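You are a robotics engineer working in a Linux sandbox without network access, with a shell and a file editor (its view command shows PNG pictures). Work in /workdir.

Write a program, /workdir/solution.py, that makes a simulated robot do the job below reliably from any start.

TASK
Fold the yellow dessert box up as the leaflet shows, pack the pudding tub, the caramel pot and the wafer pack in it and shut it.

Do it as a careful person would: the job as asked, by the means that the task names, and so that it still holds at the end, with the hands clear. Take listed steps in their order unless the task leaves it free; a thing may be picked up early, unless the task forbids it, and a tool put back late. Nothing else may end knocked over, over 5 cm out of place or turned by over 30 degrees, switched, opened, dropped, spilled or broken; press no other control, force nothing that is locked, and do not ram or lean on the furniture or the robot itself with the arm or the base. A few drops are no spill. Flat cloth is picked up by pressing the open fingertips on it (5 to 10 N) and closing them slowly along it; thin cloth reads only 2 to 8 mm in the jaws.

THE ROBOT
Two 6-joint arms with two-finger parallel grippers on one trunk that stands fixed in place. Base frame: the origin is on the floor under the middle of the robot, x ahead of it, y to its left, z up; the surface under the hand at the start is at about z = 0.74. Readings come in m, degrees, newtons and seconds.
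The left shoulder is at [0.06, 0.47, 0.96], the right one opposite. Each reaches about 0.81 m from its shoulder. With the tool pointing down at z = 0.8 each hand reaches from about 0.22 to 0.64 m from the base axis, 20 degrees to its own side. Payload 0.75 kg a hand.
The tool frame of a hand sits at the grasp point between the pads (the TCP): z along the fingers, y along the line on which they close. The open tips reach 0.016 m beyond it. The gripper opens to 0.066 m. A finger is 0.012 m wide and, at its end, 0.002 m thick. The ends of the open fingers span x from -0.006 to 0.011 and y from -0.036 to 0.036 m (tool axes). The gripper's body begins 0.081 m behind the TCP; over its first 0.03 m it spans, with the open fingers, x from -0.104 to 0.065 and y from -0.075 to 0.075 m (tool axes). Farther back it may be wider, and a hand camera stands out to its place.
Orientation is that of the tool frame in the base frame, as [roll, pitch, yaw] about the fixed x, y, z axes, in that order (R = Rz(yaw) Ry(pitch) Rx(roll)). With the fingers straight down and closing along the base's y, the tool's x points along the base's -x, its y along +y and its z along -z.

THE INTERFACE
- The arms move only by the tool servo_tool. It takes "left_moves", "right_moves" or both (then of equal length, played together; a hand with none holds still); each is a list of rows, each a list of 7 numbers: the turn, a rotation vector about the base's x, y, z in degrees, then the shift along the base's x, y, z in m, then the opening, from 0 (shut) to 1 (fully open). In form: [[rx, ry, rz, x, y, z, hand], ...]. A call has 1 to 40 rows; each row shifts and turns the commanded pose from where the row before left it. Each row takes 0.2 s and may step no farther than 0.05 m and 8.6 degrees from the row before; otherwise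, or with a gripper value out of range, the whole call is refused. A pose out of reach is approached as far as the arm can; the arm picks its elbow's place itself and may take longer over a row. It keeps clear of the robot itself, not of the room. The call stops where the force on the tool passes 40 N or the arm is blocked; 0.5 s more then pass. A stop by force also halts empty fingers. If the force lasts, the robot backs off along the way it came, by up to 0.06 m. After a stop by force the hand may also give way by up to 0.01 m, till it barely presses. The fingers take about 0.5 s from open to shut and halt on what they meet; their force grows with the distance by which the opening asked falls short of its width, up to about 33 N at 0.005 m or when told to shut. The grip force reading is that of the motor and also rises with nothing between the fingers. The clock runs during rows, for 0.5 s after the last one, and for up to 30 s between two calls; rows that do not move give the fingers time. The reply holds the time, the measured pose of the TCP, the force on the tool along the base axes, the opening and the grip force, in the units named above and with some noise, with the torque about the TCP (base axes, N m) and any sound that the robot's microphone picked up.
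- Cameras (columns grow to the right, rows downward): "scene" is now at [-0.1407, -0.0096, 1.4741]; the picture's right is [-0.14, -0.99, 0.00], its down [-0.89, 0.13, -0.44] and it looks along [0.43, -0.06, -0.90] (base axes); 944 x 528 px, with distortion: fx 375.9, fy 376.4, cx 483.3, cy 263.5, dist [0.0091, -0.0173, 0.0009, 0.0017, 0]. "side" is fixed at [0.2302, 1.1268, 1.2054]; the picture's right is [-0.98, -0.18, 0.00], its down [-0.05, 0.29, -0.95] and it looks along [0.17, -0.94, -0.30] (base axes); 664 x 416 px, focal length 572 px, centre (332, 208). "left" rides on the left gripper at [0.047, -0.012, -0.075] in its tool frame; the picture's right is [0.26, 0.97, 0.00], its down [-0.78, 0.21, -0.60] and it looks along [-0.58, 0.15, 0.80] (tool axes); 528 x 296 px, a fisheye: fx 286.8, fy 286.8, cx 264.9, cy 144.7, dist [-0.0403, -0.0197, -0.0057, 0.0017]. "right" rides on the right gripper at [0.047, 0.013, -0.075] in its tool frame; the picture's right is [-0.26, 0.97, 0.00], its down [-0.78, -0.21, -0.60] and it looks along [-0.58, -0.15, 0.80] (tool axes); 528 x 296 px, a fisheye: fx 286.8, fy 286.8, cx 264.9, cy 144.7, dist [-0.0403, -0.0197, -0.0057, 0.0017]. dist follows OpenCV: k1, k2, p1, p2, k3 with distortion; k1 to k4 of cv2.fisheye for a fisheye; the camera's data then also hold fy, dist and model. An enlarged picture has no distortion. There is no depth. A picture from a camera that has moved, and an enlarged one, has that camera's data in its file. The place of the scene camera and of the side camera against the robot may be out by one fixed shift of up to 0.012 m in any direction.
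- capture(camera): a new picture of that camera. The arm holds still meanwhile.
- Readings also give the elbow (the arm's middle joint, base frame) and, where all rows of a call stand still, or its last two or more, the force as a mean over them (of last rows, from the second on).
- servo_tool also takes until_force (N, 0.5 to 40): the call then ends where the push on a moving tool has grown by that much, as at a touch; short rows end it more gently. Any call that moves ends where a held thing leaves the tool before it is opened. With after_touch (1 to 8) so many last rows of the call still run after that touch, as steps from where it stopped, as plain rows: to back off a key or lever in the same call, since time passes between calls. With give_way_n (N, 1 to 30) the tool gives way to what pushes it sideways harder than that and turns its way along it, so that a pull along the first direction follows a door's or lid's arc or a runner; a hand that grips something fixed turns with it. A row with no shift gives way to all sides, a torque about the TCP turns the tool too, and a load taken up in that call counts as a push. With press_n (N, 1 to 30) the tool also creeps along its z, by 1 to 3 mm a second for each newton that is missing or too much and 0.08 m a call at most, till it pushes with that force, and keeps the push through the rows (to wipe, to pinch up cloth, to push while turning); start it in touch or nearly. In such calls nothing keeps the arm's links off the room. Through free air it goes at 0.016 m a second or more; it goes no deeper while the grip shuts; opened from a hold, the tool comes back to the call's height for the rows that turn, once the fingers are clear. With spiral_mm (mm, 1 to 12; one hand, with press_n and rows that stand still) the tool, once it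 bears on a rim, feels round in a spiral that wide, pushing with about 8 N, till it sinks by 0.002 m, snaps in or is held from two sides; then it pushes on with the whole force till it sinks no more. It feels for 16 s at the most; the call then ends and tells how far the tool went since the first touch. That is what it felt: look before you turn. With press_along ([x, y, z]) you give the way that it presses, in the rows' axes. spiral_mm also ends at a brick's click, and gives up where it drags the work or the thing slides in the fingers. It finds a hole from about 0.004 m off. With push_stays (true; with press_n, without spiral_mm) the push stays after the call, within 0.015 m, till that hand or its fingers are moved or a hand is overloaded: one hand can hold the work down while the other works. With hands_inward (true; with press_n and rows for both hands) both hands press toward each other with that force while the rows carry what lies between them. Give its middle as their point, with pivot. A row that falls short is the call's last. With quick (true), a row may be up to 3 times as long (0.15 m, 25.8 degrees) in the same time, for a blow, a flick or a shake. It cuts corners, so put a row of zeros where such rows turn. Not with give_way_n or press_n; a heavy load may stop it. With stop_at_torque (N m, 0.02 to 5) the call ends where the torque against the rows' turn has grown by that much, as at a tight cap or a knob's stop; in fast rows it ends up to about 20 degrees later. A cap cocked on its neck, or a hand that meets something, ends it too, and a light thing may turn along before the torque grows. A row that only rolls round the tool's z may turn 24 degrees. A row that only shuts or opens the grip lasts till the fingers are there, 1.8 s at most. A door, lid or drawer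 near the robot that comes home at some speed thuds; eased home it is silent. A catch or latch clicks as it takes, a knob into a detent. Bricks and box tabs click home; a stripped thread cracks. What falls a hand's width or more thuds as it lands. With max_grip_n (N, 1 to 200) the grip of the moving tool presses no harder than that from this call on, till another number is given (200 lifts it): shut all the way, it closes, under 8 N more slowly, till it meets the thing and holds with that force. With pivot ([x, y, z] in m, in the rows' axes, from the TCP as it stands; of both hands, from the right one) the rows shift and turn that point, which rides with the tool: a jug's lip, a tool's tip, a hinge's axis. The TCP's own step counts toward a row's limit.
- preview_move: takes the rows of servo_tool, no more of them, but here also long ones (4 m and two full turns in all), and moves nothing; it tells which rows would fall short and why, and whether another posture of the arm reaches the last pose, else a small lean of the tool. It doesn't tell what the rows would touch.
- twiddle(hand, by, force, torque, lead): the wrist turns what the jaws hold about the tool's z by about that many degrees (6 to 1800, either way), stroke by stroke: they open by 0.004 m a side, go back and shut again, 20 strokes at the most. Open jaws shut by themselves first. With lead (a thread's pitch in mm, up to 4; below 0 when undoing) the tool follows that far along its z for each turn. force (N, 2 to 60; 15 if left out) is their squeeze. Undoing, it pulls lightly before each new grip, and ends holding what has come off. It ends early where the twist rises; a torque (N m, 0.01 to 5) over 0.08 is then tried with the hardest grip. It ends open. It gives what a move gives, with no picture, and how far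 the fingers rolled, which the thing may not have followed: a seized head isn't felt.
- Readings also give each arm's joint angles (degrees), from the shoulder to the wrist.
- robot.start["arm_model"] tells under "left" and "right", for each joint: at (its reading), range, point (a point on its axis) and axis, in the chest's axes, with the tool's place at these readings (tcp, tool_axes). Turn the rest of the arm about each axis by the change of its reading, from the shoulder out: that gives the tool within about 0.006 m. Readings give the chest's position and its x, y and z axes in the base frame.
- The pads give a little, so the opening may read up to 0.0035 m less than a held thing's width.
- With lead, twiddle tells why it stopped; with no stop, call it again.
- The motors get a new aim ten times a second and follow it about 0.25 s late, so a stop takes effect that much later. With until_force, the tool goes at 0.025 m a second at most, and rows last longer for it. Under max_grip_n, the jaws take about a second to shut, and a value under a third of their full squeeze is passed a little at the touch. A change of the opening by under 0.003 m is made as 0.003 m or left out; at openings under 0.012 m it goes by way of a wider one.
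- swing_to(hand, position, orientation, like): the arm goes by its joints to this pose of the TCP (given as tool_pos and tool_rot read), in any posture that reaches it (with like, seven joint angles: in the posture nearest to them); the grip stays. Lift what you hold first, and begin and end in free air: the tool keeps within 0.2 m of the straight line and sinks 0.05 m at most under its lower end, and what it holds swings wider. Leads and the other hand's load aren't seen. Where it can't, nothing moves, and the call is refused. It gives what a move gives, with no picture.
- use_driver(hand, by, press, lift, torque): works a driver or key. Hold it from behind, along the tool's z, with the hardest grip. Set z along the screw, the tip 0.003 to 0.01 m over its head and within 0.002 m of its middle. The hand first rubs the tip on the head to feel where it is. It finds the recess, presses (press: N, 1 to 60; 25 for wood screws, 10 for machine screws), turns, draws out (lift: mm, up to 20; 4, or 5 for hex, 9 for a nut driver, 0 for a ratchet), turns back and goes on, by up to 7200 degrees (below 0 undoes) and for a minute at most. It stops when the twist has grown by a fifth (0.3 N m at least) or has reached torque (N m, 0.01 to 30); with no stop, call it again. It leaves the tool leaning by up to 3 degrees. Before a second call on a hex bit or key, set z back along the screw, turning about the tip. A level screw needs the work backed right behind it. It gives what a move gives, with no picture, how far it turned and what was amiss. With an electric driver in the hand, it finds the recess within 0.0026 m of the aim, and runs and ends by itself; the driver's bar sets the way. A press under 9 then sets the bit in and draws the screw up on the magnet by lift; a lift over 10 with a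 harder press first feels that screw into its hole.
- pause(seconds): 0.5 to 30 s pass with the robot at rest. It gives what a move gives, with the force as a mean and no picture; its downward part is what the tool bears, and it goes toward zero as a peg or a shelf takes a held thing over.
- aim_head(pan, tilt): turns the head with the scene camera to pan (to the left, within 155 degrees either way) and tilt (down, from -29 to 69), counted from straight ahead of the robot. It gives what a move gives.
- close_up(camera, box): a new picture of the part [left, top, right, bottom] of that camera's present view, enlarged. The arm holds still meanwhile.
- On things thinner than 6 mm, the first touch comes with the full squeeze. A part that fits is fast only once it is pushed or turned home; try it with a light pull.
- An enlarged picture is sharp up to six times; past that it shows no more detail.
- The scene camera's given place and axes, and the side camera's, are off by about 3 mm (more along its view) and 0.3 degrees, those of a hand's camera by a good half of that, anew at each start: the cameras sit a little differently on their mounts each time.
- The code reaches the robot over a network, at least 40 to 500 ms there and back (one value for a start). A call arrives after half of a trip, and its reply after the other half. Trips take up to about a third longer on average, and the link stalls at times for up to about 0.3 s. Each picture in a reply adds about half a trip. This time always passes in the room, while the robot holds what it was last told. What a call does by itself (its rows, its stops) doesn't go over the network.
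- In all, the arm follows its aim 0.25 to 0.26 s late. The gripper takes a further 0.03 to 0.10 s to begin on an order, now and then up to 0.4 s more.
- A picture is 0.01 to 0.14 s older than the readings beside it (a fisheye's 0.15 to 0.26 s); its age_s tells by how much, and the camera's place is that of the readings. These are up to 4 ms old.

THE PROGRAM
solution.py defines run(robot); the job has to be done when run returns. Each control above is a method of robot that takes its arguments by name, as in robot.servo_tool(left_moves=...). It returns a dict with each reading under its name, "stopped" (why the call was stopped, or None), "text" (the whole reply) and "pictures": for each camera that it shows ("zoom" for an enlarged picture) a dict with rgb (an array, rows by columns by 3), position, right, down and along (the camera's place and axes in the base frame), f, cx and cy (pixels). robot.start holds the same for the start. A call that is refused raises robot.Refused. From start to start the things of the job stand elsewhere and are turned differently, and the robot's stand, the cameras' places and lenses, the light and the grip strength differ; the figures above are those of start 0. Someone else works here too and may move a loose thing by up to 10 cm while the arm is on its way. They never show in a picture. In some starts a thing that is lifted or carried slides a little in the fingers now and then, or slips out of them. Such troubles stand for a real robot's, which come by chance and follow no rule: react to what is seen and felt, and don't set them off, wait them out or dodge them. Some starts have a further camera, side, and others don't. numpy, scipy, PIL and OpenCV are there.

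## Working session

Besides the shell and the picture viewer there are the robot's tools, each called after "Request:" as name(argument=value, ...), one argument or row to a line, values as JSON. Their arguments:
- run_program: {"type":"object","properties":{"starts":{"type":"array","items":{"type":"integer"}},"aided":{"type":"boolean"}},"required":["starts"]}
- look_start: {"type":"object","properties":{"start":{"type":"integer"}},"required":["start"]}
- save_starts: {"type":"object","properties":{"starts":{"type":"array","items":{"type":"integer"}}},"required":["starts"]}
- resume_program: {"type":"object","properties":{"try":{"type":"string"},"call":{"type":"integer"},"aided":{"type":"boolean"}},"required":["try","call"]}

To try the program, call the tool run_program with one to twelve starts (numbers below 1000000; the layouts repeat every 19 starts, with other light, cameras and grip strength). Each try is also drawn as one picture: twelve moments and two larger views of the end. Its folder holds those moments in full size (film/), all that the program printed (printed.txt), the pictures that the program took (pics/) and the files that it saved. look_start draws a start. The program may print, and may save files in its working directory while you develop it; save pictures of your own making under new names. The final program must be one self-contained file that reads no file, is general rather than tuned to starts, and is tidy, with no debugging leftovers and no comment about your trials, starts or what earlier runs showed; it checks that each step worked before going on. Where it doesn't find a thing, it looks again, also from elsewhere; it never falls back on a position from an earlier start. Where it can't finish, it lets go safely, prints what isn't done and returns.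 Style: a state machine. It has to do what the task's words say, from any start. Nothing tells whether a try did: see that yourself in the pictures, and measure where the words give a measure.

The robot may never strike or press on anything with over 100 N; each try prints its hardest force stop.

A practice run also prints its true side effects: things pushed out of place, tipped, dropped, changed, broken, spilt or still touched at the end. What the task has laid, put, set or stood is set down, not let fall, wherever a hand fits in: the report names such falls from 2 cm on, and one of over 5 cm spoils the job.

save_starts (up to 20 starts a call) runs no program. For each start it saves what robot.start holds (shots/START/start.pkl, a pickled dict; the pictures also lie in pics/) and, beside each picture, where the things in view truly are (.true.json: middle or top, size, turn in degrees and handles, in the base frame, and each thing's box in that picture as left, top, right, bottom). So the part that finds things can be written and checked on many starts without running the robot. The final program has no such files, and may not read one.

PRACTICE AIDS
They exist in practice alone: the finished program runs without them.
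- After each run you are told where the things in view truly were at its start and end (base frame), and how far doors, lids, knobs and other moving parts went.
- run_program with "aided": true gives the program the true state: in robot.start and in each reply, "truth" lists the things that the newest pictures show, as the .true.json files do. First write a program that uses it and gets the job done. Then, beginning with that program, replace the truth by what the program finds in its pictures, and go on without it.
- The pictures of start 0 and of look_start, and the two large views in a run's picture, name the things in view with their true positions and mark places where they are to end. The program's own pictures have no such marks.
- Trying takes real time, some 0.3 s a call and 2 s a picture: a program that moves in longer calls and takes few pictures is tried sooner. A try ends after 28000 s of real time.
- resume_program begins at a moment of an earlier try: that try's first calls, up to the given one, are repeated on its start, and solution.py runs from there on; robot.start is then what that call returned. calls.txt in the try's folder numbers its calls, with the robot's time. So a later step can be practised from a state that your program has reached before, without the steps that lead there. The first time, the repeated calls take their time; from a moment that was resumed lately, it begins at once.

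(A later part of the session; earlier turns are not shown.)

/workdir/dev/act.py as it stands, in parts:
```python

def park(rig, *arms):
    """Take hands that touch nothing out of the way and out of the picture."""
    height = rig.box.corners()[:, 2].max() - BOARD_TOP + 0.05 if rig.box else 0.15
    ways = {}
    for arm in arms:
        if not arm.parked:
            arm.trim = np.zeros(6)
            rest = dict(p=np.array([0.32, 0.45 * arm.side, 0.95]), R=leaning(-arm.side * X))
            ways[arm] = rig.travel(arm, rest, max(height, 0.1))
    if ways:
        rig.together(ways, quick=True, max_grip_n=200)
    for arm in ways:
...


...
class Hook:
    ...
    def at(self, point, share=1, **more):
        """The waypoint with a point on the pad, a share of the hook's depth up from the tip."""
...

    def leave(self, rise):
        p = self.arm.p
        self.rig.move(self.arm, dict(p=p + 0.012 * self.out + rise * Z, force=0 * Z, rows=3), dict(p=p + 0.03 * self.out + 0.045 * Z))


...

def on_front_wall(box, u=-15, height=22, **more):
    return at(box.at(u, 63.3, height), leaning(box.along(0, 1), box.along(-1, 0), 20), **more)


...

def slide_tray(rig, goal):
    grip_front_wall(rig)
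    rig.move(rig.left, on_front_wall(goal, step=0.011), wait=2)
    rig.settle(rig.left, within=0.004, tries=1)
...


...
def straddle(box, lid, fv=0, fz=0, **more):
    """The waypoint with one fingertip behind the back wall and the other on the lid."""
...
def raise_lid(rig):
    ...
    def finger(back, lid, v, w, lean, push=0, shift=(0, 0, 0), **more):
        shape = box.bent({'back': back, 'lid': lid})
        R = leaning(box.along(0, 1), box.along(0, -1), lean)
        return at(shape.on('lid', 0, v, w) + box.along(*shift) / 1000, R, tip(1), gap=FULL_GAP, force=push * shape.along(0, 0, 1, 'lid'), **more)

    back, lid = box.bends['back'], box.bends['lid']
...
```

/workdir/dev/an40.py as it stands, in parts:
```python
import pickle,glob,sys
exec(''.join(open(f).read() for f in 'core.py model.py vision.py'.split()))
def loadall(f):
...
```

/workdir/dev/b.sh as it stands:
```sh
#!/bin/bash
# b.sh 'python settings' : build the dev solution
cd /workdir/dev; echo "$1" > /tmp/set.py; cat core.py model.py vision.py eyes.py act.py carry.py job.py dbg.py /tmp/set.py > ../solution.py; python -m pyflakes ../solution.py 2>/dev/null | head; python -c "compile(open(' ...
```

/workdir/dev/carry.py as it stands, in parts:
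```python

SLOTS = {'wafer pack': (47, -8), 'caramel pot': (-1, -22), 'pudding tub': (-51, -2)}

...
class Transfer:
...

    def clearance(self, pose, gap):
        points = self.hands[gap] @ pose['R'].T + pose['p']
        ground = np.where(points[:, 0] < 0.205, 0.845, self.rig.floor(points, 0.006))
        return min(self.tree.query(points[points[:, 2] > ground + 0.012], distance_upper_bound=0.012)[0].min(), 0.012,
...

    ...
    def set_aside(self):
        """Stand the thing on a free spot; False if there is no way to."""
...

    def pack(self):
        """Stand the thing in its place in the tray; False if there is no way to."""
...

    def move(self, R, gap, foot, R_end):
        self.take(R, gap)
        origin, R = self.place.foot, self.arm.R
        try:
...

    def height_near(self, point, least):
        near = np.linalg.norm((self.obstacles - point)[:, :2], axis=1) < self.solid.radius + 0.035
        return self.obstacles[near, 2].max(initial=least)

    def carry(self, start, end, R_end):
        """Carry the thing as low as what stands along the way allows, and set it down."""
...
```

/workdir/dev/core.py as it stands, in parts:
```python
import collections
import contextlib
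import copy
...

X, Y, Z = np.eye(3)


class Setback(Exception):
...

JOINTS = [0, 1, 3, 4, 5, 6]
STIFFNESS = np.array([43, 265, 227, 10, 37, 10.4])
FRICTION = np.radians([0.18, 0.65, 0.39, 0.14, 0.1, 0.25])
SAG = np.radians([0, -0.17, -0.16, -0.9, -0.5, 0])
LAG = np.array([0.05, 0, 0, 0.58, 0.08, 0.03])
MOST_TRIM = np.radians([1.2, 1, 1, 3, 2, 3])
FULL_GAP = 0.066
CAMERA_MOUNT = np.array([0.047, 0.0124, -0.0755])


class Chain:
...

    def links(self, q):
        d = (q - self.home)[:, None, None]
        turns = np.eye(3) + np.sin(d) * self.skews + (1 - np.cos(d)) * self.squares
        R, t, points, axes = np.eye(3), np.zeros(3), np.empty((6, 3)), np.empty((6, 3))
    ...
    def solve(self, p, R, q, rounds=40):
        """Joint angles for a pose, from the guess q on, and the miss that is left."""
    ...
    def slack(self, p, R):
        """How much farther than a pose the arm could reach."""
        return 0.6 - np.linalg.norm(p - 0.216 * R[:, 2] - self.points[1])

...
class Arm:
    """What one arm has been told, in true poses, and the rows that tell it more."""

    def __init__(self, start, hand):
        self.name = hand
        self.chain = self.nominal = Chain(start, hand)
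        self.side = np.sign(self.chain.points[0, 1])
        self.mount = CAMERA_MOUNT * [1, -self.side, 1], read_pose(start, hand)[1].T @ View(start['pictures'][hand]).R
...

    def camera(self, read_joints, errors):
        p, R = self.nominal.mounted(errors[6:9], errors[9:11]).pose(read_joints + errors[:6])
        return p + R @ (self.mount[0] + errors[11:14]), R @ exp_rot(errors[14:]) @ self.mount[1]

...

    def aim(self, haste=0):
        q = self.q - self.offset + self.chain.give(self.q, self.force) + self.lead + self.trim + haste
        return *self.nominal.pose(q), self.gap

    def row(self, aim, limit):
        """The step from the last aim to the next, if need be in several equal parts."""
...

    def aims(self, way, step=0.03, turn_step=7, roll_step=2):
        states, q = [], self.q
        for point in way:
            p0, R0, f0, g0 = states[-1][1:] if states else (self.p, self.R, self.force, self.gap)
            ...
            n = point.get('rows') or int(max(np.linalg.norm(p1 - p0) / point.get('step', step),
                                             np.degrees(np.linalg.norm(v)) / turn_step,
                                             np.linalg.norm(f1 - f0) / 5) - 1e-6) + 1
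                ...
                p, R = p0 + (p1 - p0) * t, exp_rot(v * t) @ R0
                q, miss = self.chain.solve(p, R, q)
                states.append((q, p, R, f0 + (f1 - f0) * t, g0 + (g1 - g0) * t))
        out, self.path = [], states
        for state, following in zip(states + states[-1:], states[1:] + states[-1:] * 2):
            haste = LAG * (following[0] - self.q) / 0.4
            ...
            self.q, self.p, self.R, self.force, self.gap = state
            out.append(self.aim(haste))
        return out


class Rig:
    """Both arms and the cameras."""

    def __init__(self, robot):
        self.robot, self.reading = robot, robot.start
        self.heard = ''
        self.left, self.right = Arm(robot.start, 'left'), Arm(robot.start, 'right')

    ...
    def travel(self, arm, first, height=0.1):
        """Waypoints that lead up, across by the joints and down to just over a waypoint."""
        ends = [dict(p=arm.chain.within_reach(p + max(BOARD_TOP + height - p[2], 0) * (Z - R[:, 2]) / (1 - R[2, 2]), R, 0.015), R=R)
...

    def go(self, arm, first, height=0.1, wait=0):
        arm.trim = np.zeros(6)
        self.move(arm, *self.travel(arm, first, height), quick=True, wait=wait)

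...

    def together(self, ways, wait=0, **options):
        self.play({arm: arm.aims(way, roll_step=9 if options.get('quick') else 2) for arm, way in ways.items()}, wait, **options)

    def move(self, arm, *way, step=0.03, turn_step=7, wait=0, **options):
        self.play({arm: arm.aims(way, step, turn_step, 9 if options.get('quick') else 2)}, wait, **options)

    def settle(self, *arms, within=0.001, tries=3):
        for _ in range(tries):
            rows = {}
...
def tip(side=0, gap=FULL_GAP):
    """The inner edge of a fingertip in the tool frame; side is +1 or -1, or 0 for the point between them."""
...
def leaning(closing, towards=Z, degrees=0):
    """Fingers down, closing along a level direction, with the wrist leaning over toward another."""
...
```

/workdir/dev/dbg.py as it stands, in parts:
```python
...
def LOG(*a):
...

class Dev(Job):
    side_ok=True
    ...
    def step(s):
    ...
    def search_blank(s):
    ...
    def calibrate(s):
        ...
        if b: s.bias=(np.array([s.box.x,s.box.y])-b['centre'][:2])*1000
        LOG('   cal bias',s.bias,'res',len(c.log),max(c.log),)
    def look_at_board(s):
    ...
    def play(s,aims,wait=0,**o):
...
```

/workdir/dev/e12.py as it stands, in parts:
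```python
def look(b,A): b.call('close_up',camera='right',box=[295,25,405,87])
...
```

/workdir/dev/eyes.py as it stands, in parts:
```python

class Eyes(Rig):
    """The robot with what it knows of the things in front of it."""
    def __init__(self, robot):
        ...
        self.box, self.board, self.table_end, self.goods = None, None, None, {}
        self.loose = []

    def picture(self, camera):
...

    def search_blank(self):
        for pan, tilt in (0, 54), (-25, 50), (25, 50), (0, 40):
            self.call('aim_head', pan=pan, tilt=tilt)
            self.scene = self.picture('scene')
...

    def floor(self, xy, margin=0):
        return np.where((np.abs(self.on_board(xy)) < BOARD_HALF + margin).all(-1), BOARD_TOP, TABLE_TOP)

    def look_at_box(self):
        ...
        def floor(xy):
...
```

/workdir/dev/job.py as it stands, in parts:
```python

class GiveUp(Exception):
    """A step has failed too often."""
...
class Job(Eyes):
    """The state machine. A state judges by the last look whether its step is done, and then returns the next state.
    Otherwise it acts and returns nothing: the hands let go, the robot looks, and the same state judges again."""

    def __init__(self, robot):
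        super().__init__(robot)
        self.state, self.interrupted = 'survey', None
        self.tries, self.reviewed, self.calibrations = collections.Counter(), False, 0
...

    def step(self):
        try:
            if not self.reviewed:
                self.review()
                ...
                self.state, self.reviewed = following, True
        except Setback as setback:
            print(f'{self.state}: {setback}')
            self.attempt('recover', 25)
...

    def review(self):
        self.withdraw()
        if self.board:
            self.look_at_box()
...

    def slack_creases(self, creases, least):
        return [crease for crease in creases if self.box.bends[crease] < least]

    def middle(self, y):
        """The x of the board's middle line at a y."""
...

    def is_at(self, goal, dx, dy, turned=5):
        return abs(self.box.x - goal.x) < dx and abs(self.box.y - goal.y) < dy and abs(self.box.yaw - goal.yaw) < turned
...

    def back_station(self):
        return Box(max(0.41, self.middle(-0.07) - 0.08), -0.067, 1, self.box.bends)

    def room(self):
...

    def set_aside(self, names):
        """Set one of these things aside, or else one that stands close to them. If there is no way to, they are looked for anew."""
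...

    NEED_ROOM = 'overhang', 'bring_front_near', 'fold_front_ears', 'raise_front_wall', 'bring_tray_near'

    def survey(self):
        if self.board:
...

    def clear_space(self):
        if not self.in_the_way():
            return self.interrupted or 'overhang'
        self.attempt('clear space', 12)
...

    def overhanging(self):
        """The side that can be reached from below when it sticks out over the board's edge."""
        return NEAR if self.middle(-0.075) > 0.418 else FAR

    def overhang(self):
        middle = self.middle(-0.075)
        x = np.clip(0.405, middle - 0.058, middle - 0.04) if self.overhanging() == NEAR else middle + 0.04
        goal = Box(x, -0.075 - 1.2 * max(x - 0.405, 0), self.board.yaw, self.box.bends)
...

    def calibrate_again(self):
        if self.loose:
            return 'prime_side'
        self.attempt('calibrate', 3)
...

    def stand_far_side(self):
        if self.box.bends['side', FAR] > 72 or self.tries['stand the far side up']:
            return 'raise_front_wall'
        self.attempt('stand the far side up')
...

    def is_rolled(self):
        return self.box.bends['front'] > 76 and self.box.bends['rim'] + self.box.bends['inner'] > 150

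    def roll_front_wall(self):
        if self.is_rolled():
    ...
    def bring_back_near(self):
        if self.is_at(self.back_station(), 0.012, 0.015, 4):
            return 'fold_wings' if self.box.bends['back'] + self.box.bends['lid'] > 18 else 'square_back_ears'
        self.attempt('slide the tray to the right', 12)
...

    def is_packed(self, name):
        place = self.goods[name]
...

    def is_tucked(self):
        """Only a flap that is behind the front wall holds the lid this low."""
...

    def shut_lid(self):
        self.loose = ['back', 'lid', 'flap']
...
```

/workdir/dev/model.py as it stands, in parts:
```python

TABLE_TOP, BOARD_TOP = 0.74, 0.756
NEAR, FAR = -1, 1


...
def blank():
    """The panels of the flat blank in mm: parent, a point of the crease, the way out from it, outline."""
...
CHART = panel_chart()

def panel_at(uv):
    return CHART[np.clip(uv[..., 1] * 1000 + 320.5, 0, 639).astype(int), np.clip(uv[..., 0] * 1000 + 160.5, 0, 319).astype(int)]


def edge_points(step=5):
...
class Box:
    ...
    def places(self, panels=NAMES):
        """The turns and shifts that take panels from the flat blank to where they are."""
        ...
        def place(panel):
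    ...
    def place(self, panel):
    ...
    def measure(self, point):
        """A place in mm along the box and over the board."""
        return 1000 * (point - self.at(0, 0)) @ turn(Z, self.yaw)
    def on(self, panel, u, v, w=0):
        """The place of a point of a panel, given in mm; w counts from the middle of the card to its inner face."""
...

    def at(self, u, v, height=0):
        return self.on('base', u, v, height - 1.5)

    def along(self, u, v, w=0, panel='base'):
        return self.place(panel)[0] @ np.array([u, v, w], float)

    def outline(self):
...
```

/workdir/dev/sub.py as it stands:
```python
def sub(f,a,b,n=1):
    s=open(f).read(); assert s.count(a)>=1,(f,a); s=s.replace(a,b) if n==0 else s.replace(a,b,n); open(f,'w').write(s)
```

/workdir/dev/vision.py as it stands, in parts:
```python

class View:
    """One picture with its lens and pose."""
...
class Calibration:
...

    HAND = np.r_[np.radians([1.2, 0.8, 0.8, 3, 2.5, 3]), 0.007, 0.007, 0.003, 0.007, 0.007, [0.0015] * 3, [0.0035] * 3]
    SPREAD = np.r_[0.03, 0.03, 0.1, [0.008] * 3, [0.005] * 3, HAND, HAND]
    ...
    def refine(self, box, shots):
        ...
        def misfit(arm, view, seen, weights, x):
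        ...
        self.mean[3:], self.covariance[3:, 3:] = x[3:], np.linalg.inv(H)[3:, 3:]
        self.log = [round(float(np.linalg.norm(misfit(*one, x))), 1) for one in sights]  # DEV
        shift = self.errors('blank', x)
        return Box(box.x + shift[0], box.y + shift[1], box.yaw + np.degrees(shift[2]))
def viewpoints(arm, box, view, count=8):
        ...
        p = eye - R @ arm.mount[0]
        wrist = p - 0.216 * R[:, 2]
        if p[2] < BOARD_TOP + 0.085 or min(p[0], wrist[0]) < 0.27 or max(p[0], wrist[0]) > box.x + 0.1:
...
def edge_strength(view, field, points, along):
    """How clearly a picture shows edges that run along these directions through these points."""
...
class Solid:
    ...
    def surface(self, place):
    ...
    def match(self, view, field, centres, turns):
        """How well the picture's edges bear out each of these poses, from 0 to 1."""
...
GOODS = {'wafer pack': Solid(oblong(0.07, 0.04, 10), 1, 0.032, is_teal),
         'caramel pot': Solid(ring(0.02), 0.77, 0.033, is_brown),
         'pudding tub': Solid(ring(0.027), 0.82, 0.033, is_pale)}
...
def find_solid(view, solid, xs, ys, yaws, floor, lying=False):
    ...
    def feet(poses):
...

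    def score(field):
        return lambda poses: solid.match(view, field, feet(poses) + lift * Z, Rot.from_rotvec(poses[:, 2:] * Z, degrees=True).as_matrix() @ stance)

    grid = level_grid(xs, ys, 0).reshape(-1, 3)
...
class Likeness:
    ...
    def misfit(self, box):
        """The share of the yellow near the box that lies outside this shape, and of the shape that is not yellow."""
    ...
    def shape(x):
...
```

```bash
cd /workdir/dev; mkdir -p v076 && cp core.py model.py vision.py eyes.py act.py carry.py job.py dbg.py v076/; python - <<'EOF'
from sub import sub
# ---------------- core
sub('core.py','import collections\n','''"""Fold the dessert box as the leaflet shows, pack the three things in it and shut it.

The parts of this file, in their order:
  arms      kinematics, and rows that make up for the give, friction and lag of the joints
  box       the blank, with its panels and creases
  vision    calibration on the flat blank, and the fitting of shapes to pictures
  looking   what the robot knows of the scene, and how it looks again
  folding   one routine for each fold
  carrying  taking a thing and setting it down
  job       the state machine, which looks after each step to judge whether it has worked

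Places are in m in the base frame and angles in degrees, unless said otherwise. Places on the box are in mm:
u runs along the front wall, away from the robot, and v from the lid to the front wall.
"""
import collections
''')
sub('core.py','''X, Y, Z = np.eye(3)
''','''X, Y, Z = np.eye(3)
TABLE_TOP, BOARD_TOP = 0.74, 0.756
''')
sub('core.py','''JOINTS = [0, 1, 3, 4, 5, 6]
STIFFNESS = np.array([43, 265, 227, 10, 37, 10.4])
FRICTION = np.radians([0.18, 0.65, 0.39, 0.14, 0.1, 0.25])
SAG = np.radians([0, -0.17, -0.16, -0.9, -0.5, 0])
LAG = np.array([0.05, 0, 0, 0.58, 0.08, 0.03])
MOST_TRIM = np.radians([1.2, 1, 1, 3, 2, 3])
FULL_GAP = 0.066
CAMERA_MOUNT = np.array([0.047, 0.0124, -0.0755])
''','''# ---- Arms ----

JOINTS = [0, 1, 3, 4, 5, 6]  # the readings of the six joints that move
STIFFNESS = np.array([43, 265, 227, 10, 37, 10.4])  # N m for each radian that a joint is off its aim
FRICTION = np.radians([0.18, 0.65, 0.39, 0.14, 0.1, 0.25])  # how far a joint stops short of its aim
SAG = np.radians([0, -0.17, -0.16, -0.9, -0.5, 0])  # for each N m of the arm's own weight
LAG = np.array([0.05, 0, 0, 0.58, 0.08, 0.03])  # seconds by which a joint trails the quickest
MOST_TRIM = np.radians([1.2, 1, 1, 3, 2, 3])
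REACH, HAND_LENGTH = 0.6, 0.216  # from the shoulder to the wrist, and from there to the TCP
FULL_GAP = 0.066
CAMERA_MOUNT = np.array([0.047, 0.0124, -0.0755])
''')
sub('core.py','0.216 * R','HAND_LENGTH * R',0)
sub('core.py','return 0.6 - np','return REACH - np')
sub('vision.py','0.216 * R','HAND_LENGTH * R',0)
sub('core.py','''    def links(self, q):
''','''    def links(self, q):
        """The tool's place and axes, and for each joint a point on its axis and that axis."""
''')
sub('core.py','''    """What one arm has been told, in true poses, and the rows that tell it more."""
''','''    """What one arm has been told, in true poses, and the rows that tell it more.

    A waypoint is a dict with any of: p and R (the tool's pose), force (with which it is to push), gap (between the fingers),
    and step or rows (how long a row may be, or how many to take). What it leaves out stays as it was.
    """
''')
sub('core.py','''    def camera(self, read_joints, errors):
''','''    def camera(self, read_joints, errors):
        """The true pose of the hand's camera."""
''')
sub('core.py','''    def aim(self, haste=0):
''','''    def aim(self, haste=0):
        """The pose and gap to command, so that the tool truly is where it is meant to be."""
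''')
sub('core.py','''    def aims(self, way, step=0.03, turn_step=7, roll_step=2):
        states, q = [], self.q
''','''    def course(self, way, step, roll_step):
        """The states (joints, place, axes, force, gap) that lead through some waypoints, one for each row."""
        states, q = [], self.q
''')
sub('core.py',"np.degrees(np.linalg.norm(v)) / turn_step,","np.degrees(np.linalg.norm(v)) / 7,")
sub('core.py',"q, miss = self.chain.solve(p, R, q)\n                states","q, _ = self.chain.solve(p, R, q)\n                states")
sub('core.py','''        out, self.path = [], states
''','''        return states

    def aims(self, states):
        """The aims that take the arm through these states in spite of its lag and friction."""
        aims = []
''')
sub('core.py','''            out.append(self.aim(haste))
        return out
''','''            aims.append(self.aim(haste))
        return aims
''')
sub('core.py','''    def together(self, ways, wait=0, **options):
        self.play({arm: arm.aims(way, roll_step=9 if options.get('quick') else 2) for arm, way in ways.items()}, wait, **options)

    def move(self, arm, *way, step=0.03, turn_step=7, wait=0, **options):
        self.play({arm: arm.aims(way, step, turn_step, 9 if options.get('quick') else 2)}, wait, **options)

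    def settle(self, *arms, within=0.001, tries=3):
''','''    def together(self, ways, step=0.03, wait=0, **options):
        """Send each arm through its waypoints; wait is a number of rows that stand still at the end."""
        roll_step = 9 if options.get('quick') else 2
        self.play({arm: arm.aims(arm.course(way, step, roll_step)) for arm, way in ways.items()}, wait, **options)

    def move(self, arm, *way, **options):
        self.together({arm: way}, **options)

    def settle(self, *arms, within=0.001, tries=3):
        """Trim the aims of arms that have come to rest off their places."""
''')
sub('core.py','''    def go(self, arm, first, height=0.1, wait=0):
''','''    def go(self, arm, first, height=0.1, wait=0):
        """Go through free air to a waypoint, at some height over the board."""
''')
sub('core.py','"""Waypoints that lead up, across by the joints and down to just over a waypoint."""','"""Waypoints that lead up, across by the joints and down to a waypoint."""')
sub('core.py','''    """Both arms and the cameras."""''','''    """Both arms, moved by waypoints."""''')
sub('core.py','''        self.robot, self.reading = robot, robot.start
        self.heard = ''
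''','''        self.robot, self.reading, self.heard = robot, robot.start, ''
''')
# ---------------- model
sub('model.py','''TABLE_TOP, BOARD_TOP = 0.74, 0.756
NEAR, FAR = -1, 1
''','''# ---- Box ----

NEAR, FAR = -1, 1  # the signs of u on the two sides of the box
''')
sub('model.py','''def panel_at(uv):
    return CHART[np.clip(uv[..., 1] * 1000 + 320.5, 0, 639).astype(int), np.clip(uv[..., 0] * 1000 + 160.5, 0, 319).astype(int)]
''','''def panel_at(uv):
    """The number of the panel at a place on the flat blank, given in m, or -1."""
    return CHART[np.clip(uv[..., 1] * 1000 + 320.5, 0, 639).astype(int), np.clip(uv[..., 0] * 1000 + 160.5, 0, 319).astype(int)]
''')
sub('model.py','''    def at(self, u, v, height=0):
''','''    def at(self, u, v, height=0):
        """The place that is given in mm along the box and over the board."""
''')
sub('model.py','''    def along(self, u, v, w=0, panel='base'):
''','''    def along(self, u, v, w=0, panel='base'):
        """The vector that is given in a panel's axes."""
''')
sub('model.py','''        """A place in mm along the box and over the board."""''','''        """A place, in mm along the box and over the board."""''')
# ---------------- vision
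sub('vision.py','class View:','# ---- Vision ----\n\nclass View:')
sub('vision.py',"        self.log = [round(float(np.linalg.norm(misfit(*one, x))), 1) for one in sights]  # DEV\n","")
sub('vision.py','''    HAND = np.r_[np.radians([1.2''','''    # How large the errors may be: first for a hand (see Arm.correct), then for the blank, the scene camera and both hands.
    HAND = np.r_[np.radians([1.2''')
sub('eyes.py','class Eyes(Rig):','# ---- Looking ----\n\nclass Eyes(Rig):')
sub('eyes.py',"        self.loose = []\n","        self.loose = []  # the creases that may have moved since the last look\n")
sub('eyes.py','''    def floor(self, xy, margin=0):
''','''    def floor(self, xy, margin=0):
        """The height of what lies under a place, with the board taken larger by a margin."""
''')
sub('eyes.py','''    def search_blank(self):
''','''    def search_blank(self):
        """Turn the head until it shows the flat blank."""
''')
sub('act.py','def park(rig','# ---- Folding ----\n\ndef park(rig')
sub('act.py','''    def leave(self, rise):
''','''    def leave(self, rise):
        """Let the edge go, outward and upward."""
''')
sub('act.py','''def on_front_wall(box, u=-15, height=22, **more):
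''','''def on_front_wall(box, u=-15, height=22, **more):
    """The waypoint with the fingers on both faces of the front wall."""
''')
sub('act.py','''def slide_tray(rig, goal):
''','''def slide_tray(rig, goal):
    """Slide the box over the board by its front wall."""
''')
sub('carry.py',"SLOTS = {'wafer pack': (47, -8), 'caramel pot': (-1, -22), 'pudding tub': (-51, -2)}","# ---- Carrying ----\n\nSLOTS = {'wafer pack': (47, -8), 'caramel pot': (-1, -22), 'pudding tub': (-51, -2)}  # u and v in the tray")
sub('carry.py','''    def clearance(self, pose, gap):
''','''    def clearance(self, pose, gap):
        """How far, up to 0.012 m, the hand keeps from the box and the other things; 0 if it meets the board or the robot."""
''')
sub('carry.py','''    def move(self, R, gap, foot, R_end):
''','''    def move(self, R, gap, foot, R_end):
        """Take the thing and stand it at a place, or put it back if the way there is barred."""
''')
sub('carry.py','''    def height_near(self, point, least):
''','''    def height_near(self, point, least):
        """The top of what stands round a place."""
''')
sub('job.py','class GiveUp(Exception):','# ---- Job ----\n\nclass GiveUp(Exception):')
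sub('job.py',"""            return 'fold_wings' if self.box.bends['back'] + self.box.bends['lid'] > 18 else 'square_back_ears'""","""            return 'fold_wings' if self.box.bends['back'] + max(self.box.bends['lid'], 0) > 18 else 'square_back_ears'""")
sub('job.py',"        except Setback as setback:\n            print","        except (Setback, ValueError, IndexError, cv2.error) as setback:\n            print")
sub('job.py','''    def step(self):
''','''    def step(self):
        """Run the present state once. After a setback, or a picture that makes no sense, it is run again on a new look."""
''')
sub('job.py','''    def review(self):
''','''    def review(self):
        """Take the hands away and see how things stand."""
''')
sub('job.py','''    def slack_creases(self, creases, least):
''','''    def slack_creases(self, creases, least):
        """Those of the creases that are bent by less than they should be."""
''')
sub('job.py','''    def back_station(self):
''','''    def back_station(self):
        """The box at the place where the right hand reaches all of its lid."""
''')
sub('job.py','''    def is_at(self, goal''','''    def overhanging(self):
        """The side that can be reached from below when it sticks out over the board's edge."""
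        return NEAR if self.middle(-0.075) > 0.418 else FAR

    def is_at(self, goal''')
s=open('job.py').read()
dup='''    def overhanging(self):
        """The side that can be reached from below when it sticks out over the board's edge."""
        return NEAR if self.middle(-0.075) > 0.418 else FAR

'''
i=s.rindex(dup); s=s[:i]+s[i+len(dup):]
def lift(s,start,end):
    a=s.index(start); b=s.index(end,a); return s[:a]+s[b:], s[a:b]
s,r1=lift(s,'    def is_rolled(self):','    def roll_front_wall')
s,r2=lift(s,'    def is_packed(self, name):','    def pack(self)')
s,r3=lift(s,'    def is_tucked(self):','    def shut_lid')
s=s.replace('    def set_aside(self, names):',r1+r2+r3+'    def set_aside(self, names):')
s=s.replace('''    NEED_ROOM = 'overhang', 'bring_front_near', 'fold_front_ears', 'raise_front_wall', 'bring_tray_near'

''','')
s=s.replace('''and the same state judges again."""

''','''and the same state judges again."""

    NEED_ROOM = 'overhang', 'bring_front_near', 'fold_front_ears', 'raise_front_wall', 'bring_tray_near'

''')
open('job.py','w').write(s)
sub('job.py','''    def overhang(self):
''','''    def overhang(self):
        """Flat card cannot be taken off the board, so one side is slid out over the board's edge."""
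''')
sub('job.py','''    def clear_space(self):
''','''    def clear_space(self):
        """The three things must not stand where the blank is slid and folded."""
''')
sub('job.py','''    def calibrate_again(self):
''','''    def calibrate_again(self):
        """The blank now lies where the hands will work, which is where their errors matter."""
''')
sub('job.py','''    def stand_far_side(self):
''','''    def stand_far_side(self):
        """A side that leans out would let its ear jam the inner wall."""
''')
sub('dbg.py',"LOG('   cal bias',s.bias,'res',len(c.log),max(c.log),)","LOG('   cal bias',s.bias)")
sub('dbg.py',"class Dev(Job):","_aims=Arm.aims\ndef _aims2(a,states): a.path=states; return _aims(a,states)\nArm.aims=_aims2; Arm.path=None\nclass Dev(Job):")
EOF
grep -n "turn_step" core.py model.py vision.py eyes.py act.py carry.py job.py dbg.py
cat > final.sh <<'EOF'
#!/bin/bash
cd /workdir/dev; cat core.py model.py vision.py eyes.py act.py carry.py job.py > ../solution.py; python -m pyflakes ../solution.py 2>/dev/null | head; python -c "compile(open('../solution.py').read(),'s','exec')"; wc ../solution.py
EOF
chmod +x final.sh; ./final.sh; awk 'length>140{print FILENAME": "FNR": "length}' core.py model.py vision.py eyes.py act.py carry.py job.py; python -m pyflakes --version; python -m pycodestyle --version; cat dry.sh fake.py
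```

```text
 1904 12154 95297 ../solution.py
vision.py: 165: 143
vision.py: 257: 145
vision.py: 294: 147
act.py: 24: 144
act.py: 195: 142
act.py: 344: 145
act.py: 380: 144
carry.py: 24: 142
#!/bin/bash
cd /workdir/dev; echo $1 | tr ' ' '\n' | xargs -P2 -I{} sh -c 'OMP_NUM_THREADS=1 DRYRUN=1 python fake.py {} > /tmp/dry{}.txt 2>&1'; for k in $1; do echo "-- $k"; uniq /tmp/dry$k.txt | cut -c1-220 | head -${N:-20}; done
"""dry run: python fake.py START [run n]"""
import sys,os,pickle,json,runpy,numpy as np
from scipy.spatial.transform import Rotation as Rot
st=int(sys.argv[1]); os.makedirs(f'/tmp/fake{st}',exist_ok=True); os.chdir(f'/tmp/fake{st}')
[os.remove(f) for f in('snap.pkl','log.txt') if os.path.exists(f)]
M=runpy.run_path('/workdir/solution.py')
class Refused(Exception): pass
class Fake:
    Refused=Refused
    def __init__(s):
        s.start=pickle.load(open(f'/workdir/shots/{st}/start.pkl','rb')); T={}; s.Refused=Refused
        for c in('scene','side','left','right'):
            T.update({t['name']:t for t in json.load(open(f'/workdir/shots/{st}/pics/000_{c}.true.json'))['things']})
        s.start['truth']=list(T.values()); s.r=dict(s.start); s.ch={h:M['Chain'](s.start,h) for h in('left','right')}
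        s.q={h:c.home.copy() for h,c in s.ch.items()}; s.cmd={h:c.pose(c.home+c.give(c.home,np.zeros(3))) for h,c in s.ch.items()}; s.t=0
        if M['RESUME']:
            s.full=s.start; s.start={k:v for k,v in s.start.items() if k not in('arm_model','pictures')}; b=M['Dev'](s)
            for a in(b.left,b.right): s.q[a.name]=a.q-a.offset; s.cmd[a.name]=a.told
    def put(s,h):
        c=s.ch[h]; s.q[h],e=c.solve(*s.cmd[h],s.q[h]); q=s.q[h]-c.give(s.q[h],np.zeros(3)); p,R=c.pose(q)
        s.r.update({h+'_tool_pos':p.tolist(),h+'_tool_rot':Rot.from_matrix(R).as_euler('xyz',degrees=True).tolist(),h+'_joint angles':np.insert(np.degrees(q),2,0).tolist()}); return e
    def rep(s,**k): return dict(s.r,**dict(dict(pictures={},text='',stopped=None),**k))
    def swing_to(s,hand,position,orientation,like):
        s.q[hand]=np.radians(np.delete(like,2)); s.cmd[hand]=(np.array(position),Rot.from_euler('xyz',orientation,degrees=True).as_matrix()); s.put(hand); return s.rep()
    def servo_tool(s,**k):
        for h in('left','right'):
            for r in k.get(h+'_moves',[]):
                m=3 if k.get('quick') else 1; assert np.linalg.norm(r[:3])<8.6*m and np.linalg.norm(r[3:6])<0.05*m and 0<=r[6]<=1,r
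                p,R=s.cmd[h]; s.cmd[h]=(p+r[3:6],Rot.from_rotvec(r[:3],degrees=True).as_matrix()@R); e=s.put(h); s.r[h+'_opening']=r[6]*.066
                if e>0.002: print('FAKE: reach',h,round(e,4),np.round(np.degrees(s.q[h])))
        return s.rep()
    def close_up(s,camera,box): return dict(pictures={'zoom':s.r['pictures']['scene']},text='',stopped=None)
    def capture(s,camera): return dict(pictures={camera:s.r['pictures'][camera]},text='',stopped=None)
    def pause(s,seconds): return s.rep()
    def aim_head(s,pan,tilt): return s.rep()
M['run'](Fake())
python3.13: No module named pyflakes
python3.13: No module named pycodestyle
```

```bash
cd /workdir/dev; for x in vision.py:165 vision.py:257 vision.py:294 act.py:24 act.py:195 act.py:344 act.py:380 carry.py:24; do sed -n "${x#*:},+1p" ${x%:*}; echo; done
cat > unused.py <<'EOF'
import ast,re,collections
src=open('/workdir/solution.py').read(); t=ast.parse(src)
words=collections.Counter(re.findall(r'[A-Za-z_]\w*',src))
for n in ast.walk(t):
    if isinstance(n,(ast.FunctionDef,ast.ClassDef)) and words[n.name]<2: print('unused def',n.name)
    if isinstance(n,(ast.Import,ast.ImportFrom)):
        for a in n.names:
            if words[(a.asname or a.name)]<2: print('unused import',a.name)
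    if isinstance(n,ast.FunctionDef):
        st={x.id for x in ast.walk(n) if isinstance(x,ast.Name) and isinstance(x.ctx,ast.Store)}|{a.arg for a in n.args.args}
        ld={x.id for x in ast.walk(n) if isinstance(x,ast.Name) and isinstance(x.ctx,ast.Load)}
        if st-ld-{'_','self'}: print('unused local',n.name,st-ld-{'_','self'})
for n in t.body:
    if isinstance(n,ast.Assign):
        for x in ast.walk(n):
            if isinstance(x,ast.Name) and isinstance(x.ctx,ast.Store) and words[x.id]<2: print('unused const',x.id)
import builtins
defined={x.id for x in ast.walk(t) if isinstance(x,ast.Name) and isinstance(x.ctx,ast.Store)}|{n.name for n in ast.walk(t) if isinstance(n,(ast.FunctionDef,ast.ClassDef,ast.ExceptHandler))}|{a.arg for a in ast.walk(t) if isinstance(a,ast.arg)}|{a.asname or a.name for a in ast.walk(t) if isinstance(a,ast.alias)}|set(dir(builtins))
print('undefined',{x.id for x in ast.walk(t) if isinstance(x,ast.Name)}-defined)
EOF
python unused.py
```

```text
    for yaw, (towards, lean), v in itertools.product(range(0, 360, 30), ((Z, 0), (side * Y, 22), (side * Y, 45), (-X, 25), (side * Y - X, 35)),
                                                     (90, -10, -120)):

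        return np.bincount(n, edge_strength(view, field, points + centres[n], along), len(centres)) / (np.bincount(n, None, len(centres)) + 1e-9)


        return lambda poses: solid.match(view, field, feet(poses) + lift * Z, Rot.from_rotvec(poses[:, 2:] * Z, degrees=True).as_matrix() @ stance)


    ways = {arm: [dict(force=0 * Z, rows=2), dict(gap=max(arm.gap, 0.03), rows=1 if arm.gap > 0.03 else 4), dict(p=arm.p - 0.045 * arm.R[:, 2])]
            for arm in arms if not arm.parked}

            way.append(finger(66.6 + 101 * c + 1.5 * s, 101 * s, np.interp(angle, [45, 90], [0, 60]), -push * c - 0.5 * s, 0.5 * c - push * s,
                              np.interp(angle, [50, 90], [28, 12]), 12, rows=1 if way else 3))

        return at(shape.on('lid', 0, v, w) + box.along(*shift) / 1000, R, tip(1), gap=FULL_GAP, force=push * shape.along(0, 0, 1, 'lid'), **more)


    rig.together({arm: [dict(p=arm.p + box.along(0, 0.025, 0.004), force=0 * Z, rows=5)], holder: [straddle(box, 78, 0.5, -5, rows=5)]}, wait=1)
    rig.move(holder, straddle(box, 88, 0, -7, rows=5), wait=2)

        self.obstacles = np.vstack([rig.box.surface()] + [GOODS[other].surface(place) for other, place in rig.goods.items() if other != name])
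        self.tree = cKDTree(self.obstacles)

undefined set()
```

```bash
cd /workdir/dev; python - <<'EOF'
from sub import sub
sub('vision.py','''    for yaw, (towards, lean), v in itertools.product(range(0, 360, 30), ((Z, 0), (side * Y, 22), (side * Y, 45), (-X, 25), (side * Y - X, 35)),
                                                     (90, -10, -120)):
''','''    leans = (Z, 0), (side * Y, 22), (side * Y, 45), (-X, 25), (side * Y - X, 35)
    for yaw, (towards, lean), v in itertools.product(range(0, 360, 30), leans, (90, -10, -120)):
''')
sub('vision.py','''        return np.bincount(n, edge_strength(view, field, points + centres[n], along), len(centres)) / (np.bincount(n, None, len(centres)) + 1e-9)
''','''        strengths = edge_strength(view, field, points + centres[n], along)
        return np.bincount(n, strengths, len(centres)) / np.maximum(np.bincount(n, None, len(centres)), 1)
''')
sub('vision.py','''    def score(field):
        return lambda poses: solid.match(view, field, feet(poses) + lift * Z, Rot.from_rotvec(poses[:, 2:] * Z, degrees=True).as_matrix() @ stance)
''','''    def turns(poses):
        return Rot.from_rotvec(poses[:, 2:] * Z, degrees=True).as_matrix() @ stance

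    def score(field):
        return lambda poses: solid.match(view, field, feet(poses) + lift * Z, turns(poses))
''')
sub('act.py','''rows=1 if arm.gap > 0.03 else 4), dict(p=arm.p - 0.045 * arm.R[:, 2])]
            for arm in arms if not arm.parked}''','''rows=1 if arm.gap > 0.03 else 4),
                  dict(p=arm.p - 0.045 * arm.R[:, 2])] for arm in arms if not arm.parked}''')
sub('act.py','''np.interp(angle, [45, 90], [0, 60]), -push * c - 0.5 * s, 0.5 * c - push * s,
                              np.interp(angle, [50, 90], [28, 12])''','''np.interp(angle, [45, 90], [0, 60]),
                              -push * c - 0.5 * s, 0.5 * c - push * s, np.interp(angle, [50, 90], [28, 12])''')
sub('act.py','''        R = leaning(box.along(0, 1), box.along(0, -1), lean)
        return at(shape.on('lid', 0, v, w) + box.along(*shift) / 1000, R, tip(1), gap=FULL_GAP, force=push * shape.along(0, 0, 1, 'lid'), **more)
''','''        R, force = leaning(box.along(0, 1), box.along(0, -1), lean), push * shape.along(0, 0, 1, 'lid')
        return at(shape.on('lid', 0, v, w) + box.along(*shift) / 1000, R, tip(1), gap=FULL_GAP, force=force, **more)
''')
sub('act.py','''    rig.together({arm: [dict(p=arm.p + box.along(0, 0.025, 0.004), force=0 * Z, rows=5)], holder: [straddle(box, 78, 0.5, -5, rows=5)]}, wait=1)
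''','''    away = dict(p=arm.p + box.along(0, 0.025, 0.004), force=0 * Z, rows=5)
    rig.together({arm: [away], holder: [straddle(box, 78, 0.5, -5, rows=5)]}, wait=1)
''')
sub('carry.py','''        self.obstacles = np.vstack([rig.box.surface()] + [GOODS[other].surface(place) for other, place in rig.goods.items() if other != name])
''','''        others = [GOODS[other].surface(place) for other, place in rig.goods.items() if other != name]
        self.obstacles = np.vstack([rig.box.surface(), *others])
''')
EOF
./final.sh; python unused.py; ./b.sh "pass"; N=14 PH=45 ./dry.sh "3 13 10 15"; timeout 300 python an42.py 076_start29 41 239
```

```text
 1910 12170 95407 ../solution.py
undefined set()
-- 3
HIT prime_side l:deck=5@-120,29,11
HIT fold_sides r:deck=7@-118,-37,14
HIT fold_wings l:FORCE=3@0,-3,16
HIT fold_wings l:FORCE=3@0,-3,16 r:Fl=0@-72,-153,107
HIT fold_wings l:FORCE=3@0,-3,16
HIT fold_wings l:FORCE=3@0,-3,16 r:Fl=0@79,-156,103
HIT shut_lid r:Fl=0@2,-87,75 r:L=0@2,-84,67 l:Fl=1@0,57,72
The box is folded, packed and shut.
done 381 {'seat the tabs': 2, 'fold wing -1': 2, 'fold wing 1': 2}
-- 13
HIT prime_side l:deck=5@-120,29,11
HIT fold_sides r:deck=6@-120,-38,21
HIT fold_wings l:FORCE=4@0,-3,16
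HIT fold_wings l:FORCE=4@0,-3,16 r:Fl=0@-72,-153,107
HIT fold_wings l:FORCE=4@0,-3,16
HIT fold_wings l:FORCE=4@0,-3,16 r:Fl=0@79,-156,103
HIT shut_lid r:Fl=0@2,-87,75 r:L=0@2,-84,67 l:Fl=1@0,57,72
The box is folded, packed and shut.
done 424 {'clear space': 3, 'seat the tabs': 2, 'fold wing -1': 2, 'fold wing 1': 2}
-- 10
HIT clear_space l:FORCE=3@162,299,78
HIT prime_side l:deck=-0@-119,29,8
HIT prime_side l:deck=6@-137,29,53
HIT fold_sides r:hand=8@-103,-37,30 r:deck=3@-117,-37,10
HIT fold_wings l:FORCE=3@0,-3,16
HIT fold_wings l:FORCE=3@0,-3,16 r:Fl=0@-72,-153,107
HIT fold_wings l:FORCE=3@0,-3,16
HIT fold_wings l:FORCE=3@0,-3,16 r:Fl=0@79,-156,103
HIT shut_lid r:Fl=0@2,-87,75 r:L=0@2,-84,67 l:Fl=1@0,57,72
The box is folded, packed and shut.
done 424 {'clear space': 3, 'seat the tabs': 2, 'fold wing -1': 2, 'fold wing 1': 2}
-- 15
HIT prime_side l:deck=5@-119,29,11
HIT fold_sides r:deck=6@-120,-38,20
HIT fold_wings l:FORCE=4@0,-3,16
HIT fold_wings l:FORCE=4@0,-3,16 r:Fl=0@-72,-153,107
HIT fold_wings l:FORCE=4@0,-3,16
HIT fold_wings l:FORCE=4@0,-3,16 r:Fl=0@79,-156,103
HIT shut_lid r:Fl=0@2,-87,75 r:L=0@2,-84,67 l:Fl=1@0,57,72
The box is folded, packed and shut.
done 360 {'seat the tabs': 2, 'fold wing -1': 2, 'fold wing 1': 2}
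076_start29 41 survey waf s0.86 z0.756 d2.1 car s0.84 z0.756 d0.4 pud s0.75 z0.756 d0.4
076_start29 239 clear_space waf s0.83 z0.740 d2.1 car s0.82 z0.756 d0.6 pud s0.77 z0.740 d1.5
```

Request:
run_program(
  starts=[29,31,34,38,40,42,45,46,49,55,43,52],
  aided=true,
)

```text
start 29: the program ran to its end; ended at 449 s after 211 calls; force stops 3, the hardest at 40 N; side effects: none; picture: runs/077_start29/film.png
truly, at the start (base frame, m): yellow dessert box middle [0.432, -0.169, 0.757], turned -179.0 degrees; pudding tub middle [0.414, 0.085, 0.772], turned 38.0 degrees; yellow dessert box inside top [0.432, -0.171, 0.759], turned -179.0 degrees; caramel pot middle [0.585, 0.138, 0.772], turned -140.0 degrees; wafer pack middle [0.466, 0.186, 0.772], turned 133.0 degrees; yellow dessert box right side middle [0.316, -0.171, 0.757], turned to 0.0 degrees (shut 90.0, open 0.0); yellow dessert box right front ear middle [0.315, -0.078, 0.757], turned to -0.0 degrees (shut 90.0, open 0.0); yellow dessert box right back ear middle [0.317, -0.261, 0.757], turned to 0.0 degrees (shut 90.0, open 0.0); white prep board middle [0.432, -0.171, 0.748], turned -89.0 degrees; yellow dessert box front wall middle [0.431, -0.079, 0.757], turned to -0.0 degrees (shut 90.0, open 0.0); yellow dessert box back wall middle [0.433, -0.26, 0.757], turned to -0.0 degrees (shut 90.0, open 0.0); yellow dessert box wall top middle [0.431, -0.051, 0.757], turned to -0.0 degrees (shut 90.0, open 0.0); yellow dessert box inner wall middle [0.43, -0.024, 0.757], turned to 0.0 degrees (shut 90.0, open 0.0); yellow dessert box right lid wing middle [0.329, -0.35, 0.757], turned to 0.0 degrees (shut 90.0, open 0.0); yellow dessert box lid middle [0.434, -0.346, 0.757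], turned to 0.0 degrees (shut 90.0, open 0.0); yellow dessert box left side middle [0.547, -0.168, 0.757], turned to 0.0 degrees (shut 90.0, open 0.0)
truly, at the end (base frame, m): yellow dessert box middle [0.374, -0.069, 0.757], turned -175.0 degrees; pudding tub middle [0.354, 0.288, 0.756], turned 39.0 degrees; yellow dessert box inside top [0.374, -0.07, 0.759], turned -175.0 degrees; caramel pot middle [0.565, 0.289, 0.756], turned -140.0 degrees; wafer pack middle [0.463, 0.289, 0.756], turned 133.0 degrees; yellow dessert box lid flap middle [0.395, -0.325, 0.757], turned to 0.0 degrees (shut 90.0, open 0.0); yellow dessert box right lid wing middle [0.284, -0.256, 0.758], turned to 0.0 degrees (shut 90.0, open 0.0); yellow dessert box lid middle [0.388, -0.244, 0.757], turned to 0.0 degrees (shut 90.0, open 0.0); yellow dessert box left lid wing middle [0.493, -0.238, 0.76], turned to 6.6 degrees (shut 90.0, open 0.0); yellow dessert box right back ear middle [0.266, -0.168, 0.758], turned to 0.1 degrees (shut 90.0, open 0.0); yellow dessert box back wall middle [0.381, -0.159, 0.757], turned to -0.0 degrees (shut 90.0, open 0.0); white prep board middle [0.432, -0.171, 0.748], turned -89.0 degrees; yellow dessert box left back ear middle [0.496, -0.149, 0.76], turned to -0.3 degrees (shut 90.0, open 0.0); yellow dessert box inner wall middle [0.361, 0.076, 0.758], turned to -0.0 degrees (shut 90.0, open 0.0); yellow dessert box right side middle [0.258, -0.078, 0.758], turned to 0.4 degrees (shut 90.0, open 0.0); yellow dessert box wall top middle [0.364, 0.049, 0.758], turned to -0.0 degrees (shut 90.0, open 0.0)
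truly, parts that move: yellow dessert box right side turns from 90 (shut) to 0 (open) degrees: 0 at the start, 0 to 9.1 on the way, 0.4 at the end; yellow dessert box right front ear turns from 90 (shut) to 0 (open) degrees: -0 at the start, -0 to -0 on the way, 0 at the end; yellow dessert box right back ear turns from 90 (shut) to 0 (open) degrees: 0 at the start, 0 to 0.1 on the way, 0.1 at the end; yellow dessert box front wall turns from 90 (shut) to 0 (open) degrees: -0 at the start, -0 to 0.1 on the way, 0.1 at the end; yellow dessert box back wall turns from 90 (shut) to 0 (open) degrees: -0 at the start, -0 to 3.3 on the way, -0 at the end; yellow dessert box wall top turns from 90 (shut) to 0 (open) degrees: -0 at the start, -0 to -0 on the way, -0 at the end; yellow dessert box inner wall turns from 90 (shut) to 0 (open) degrees: 0 at the start, 0 to 0 on the way, -0 at the end; yellow dessert box right lid wing turns from 90 (shut) to 0 (open) degrees: 0 at the start, 0 to 0 on the way, 0 at the end
fold_sides: stopped in row 7 (right hand): the force on the tool passed its limit at 40 N 
fold_sides: stopped in row 7 (right hand): the force on the tool passed its limit at 40 N 
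fold_sides: stopped in row 6 (right hand): the force on the tool passed its limit at 40 N 
Not done: fold sides and all that follows (4 tries to fold side -1 were not enough).
fold_sides 211 {'clear space': 3, 'slide the blank over the edge': 2, 'fold side -1': 5, 'recover': 3}

start 31: the program ran to its end; ended at 1073 s after 446 calls; force stops 0; side effects: none; picture: runs/077_start31/film.png
truly, at the start (base frame, m): yellow dessert box middle [0.441, -0.172, 0.757], turned -179.0 degrees; pudding tub middle [0.348, 0.203, 0.772], turned -140.0 degrees; yellow dessert box inside top [0.441, -0.174, 0.759], turned -179.0 degrees; caramel pot middle [0.367, 0.082, 0.772], turned -20.0 degrees; wafer pack middle [0.286, 0.111, 0.772], turned 85.0 degrees; yellow dessert box back wall middle [0.443, -0.263, 0.757], turned to -0.0 degrees (shut 90.0, open 0.0); yellow dessert box right back ear middle [0.327, -0.264, 0.757], turned to 0.0 degrees (shut 90.0, open 0.0); white prep board middle [0.441, -0.174, 0.748], turned -89.0 degrees; yellow dessert box lid middle [0.444, -0.348, 0.757], turned to 0.0 degrees (shut 90.0, open 0.0); yellow dessert box right side middle [0.325, -0.174, 0.757], turned to 0.0 degrees (shut 90.0, open 0.0); yellow dessert box right lid wing middle [0.339, -0.353, 0.757], turned to 0.0 degrees (shut 90.0, open 0.0); yellow dessert box left back ear middle [0.558, -0.26, 0.757], turned to 0.0 degrees (shut 90.0, open 0.0); yellow dessert box left side middle [0.557, -0.17, 0.757], turned to 0.0 degrees (shut 90.0, open 0.0); yellow dessert box front wall middle [0.44, -0.081, 0.757], turned to -0.0 degrees (shut 90.0, open 0.0); yellow dessert box left lid wing middle [0.549, -0.349, 0.757], turned to 0.0 degrees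 (shut 90.0, open 0.0); yellow dessert box right front ear middle [0.324, -0.081, 0.757], turned to -0.0 degrees (shut 90.0, open 0.0)
truly, at the end (base frame, m): yellow dessert box middle [0.39, 0.004, 0.757], turned -180.0 degrees; pudding tub middle [0.343, 0.005, 0.775], turned -139.0 degrees; yellow dessert box inside top [0.39, 0.002, 0.759], turned -180.0 degrees; caramel pot middle [0.394, -0.017, 0.775], turned -21.0 degrees; wafer pack middle [0.437, -0.001, 0.775], turned 92.0 degrees; white prep board middle [0.441, -0.173, 0.748], turned -89.0 degrees; yellow dessert box wall top middle [0.389, 0.067, 0.806], turned to 85.6 degrees (shut 90.0, open 0.0); yellow dessert box right front ear middle [0.327, 0.067, 0.782], turned to 89.6 degrees (shut 90.0, open 0.0); yellow dessert box front wall middle [0.389, 0.071, 0.782], turned to 89.4 degrees (shut 90.0, open 0.0); yellow dessert box inner wall middle [0.389, 0.064, 0.782], turned to 93.5 degrees (shut 90.0, open 0.0); yellow dessert box right back ear middle [0.326, -0.06, 0.782], turned to 89.9 degrees (shut 90.0, open 0.0); yellow dessert box back wall middle [0.39, -0.064, 0.782], turned to 87.5 degrees (shut 90.0, open 0.0); yellow dessert box lid flap middle [0.389, 0.059, 0.782], turned to 85.4 degrees (shut 90.0, open 0.0); yellow dessert box left front ear middle [0.452, 0.068, 0.782], turned to 89.6 degrees (shut 90.0, open 0.0); yellow dessert box left back ear middle [0.455, -0.059, 0.782], turned to 89.9 degrees (shut 90.0, open 0.0)
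truly, parts that move: yellow dessert box back wall turns from 90 (shut) to 0 (open) degrees: -0 at the start, -3.4 to 90.7 on the way, 87.5 at the end; yellow dessert box right back ear turns from 90 (shut) to 0 (open) degrees: 0 at the start, -28.9 to 169.7 on the way, 89.9 at the end; yellow dessert box lid turns from 90 (shut) to 0 (open) degrees: 0 at the start, -0.2 to 94.3 on the way, 94.3 at the end; yellow dessert box right side turns from 90 (shut) to 0 (open) degrees: 0 at the start, 0 to 147.4 on the way, 89.8 at the end; yellow dessert box right lid wing turns from 90 (shut) to 0 (open) degrees: 0 at the start, -0.5 to 172 on the way, 91.7 at the end; yellow dessert box left back ear turns from 90 (shut) to 0 (open) degrees: 0 at the start, -24 to 172 on the way, 89.9 at the end; yellow dessert box left side turns from 90 (shut) to 0 (open) degrees: 0 at the start, 0 to 145.6 on the way, 89.8 at the end; yellow dessert box front wall turns from 90 (shut) to 0 (open) degrees: -0 at the start, -0 to 90.9 on the way, 89.4 at the end
The box is folded, packed and shut.
done 446 {'clear space': 3, 'fold wing -1': 2, 'fold wing 1': 2}

start 34: the program ran to its end; ended at 1214 s after 434 calls; force stops 0; side effects: none; picture: runs/077_start34/film.png
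truly, at the start (base frame, m): yellow dessert box middle [0.443, 0.005, 0.757], turned -180.0 degrees; pudding tub middle [0.447, 0.232, 0.772], turned 92.0 degrees; yellow dessert box inside top [0.443, 0.004, 0.759], turned -180.0 degrees; caramel pot middle [0.326, 0.236, 0.772], turned 46.0 degrees; wafer pack middle [0.515, 0.339, 0.772], turned 1.0 degrees; yellow dessert box right side middle [0.327, 0.005, 0.757], turned to 0.0 degrees (shut 90.0, open 0.0); yellow dessert box right back ear middle [0.328, -0.086, 0.757], turned to 0.0 degrees (shut 90.0, open 0.0); yellow dessert box right front ear middle [0.326, 0.097, 0.757], turned to -0.0 degrees (shut 90.0, open 0.0); yellow dessert box right lid wing middle [0.339, -0.174, 0.757], turned to 0.0 degrees (shut 90.0, open 0.0); yellow dessert box back wall middle [0.443, -0.085, 0.757], turned to -0.0 degrees (shut 90.0, open 0.0); white prep board middle [0.443, 0.004, 0.748], turned -90.0 degrees; yellow dessert box front wall middle [0.442, 0.096, 0.757], turned to -0.0 degrees (shut 90.0, open 0.0); yellow dessert box inner wall middle [0.442, 0.151, 0.757], turned to 0.0 degrees (shut 90.0, open 0.0); yellow dessert box wall top middle [0.442, 0.124, 0.757], turned to -0.0 degrees (shut 90.0, open 0.0); yellow dessert box lid middle [0.444, -0.171, 0.757], turned to 0.0 degrees (shut 90.0, open 0.0); yellow dessert box left side middle [0.558, 0.006, 0.757], turned to 0.0 degrees (shut 90.0, open 0.0)
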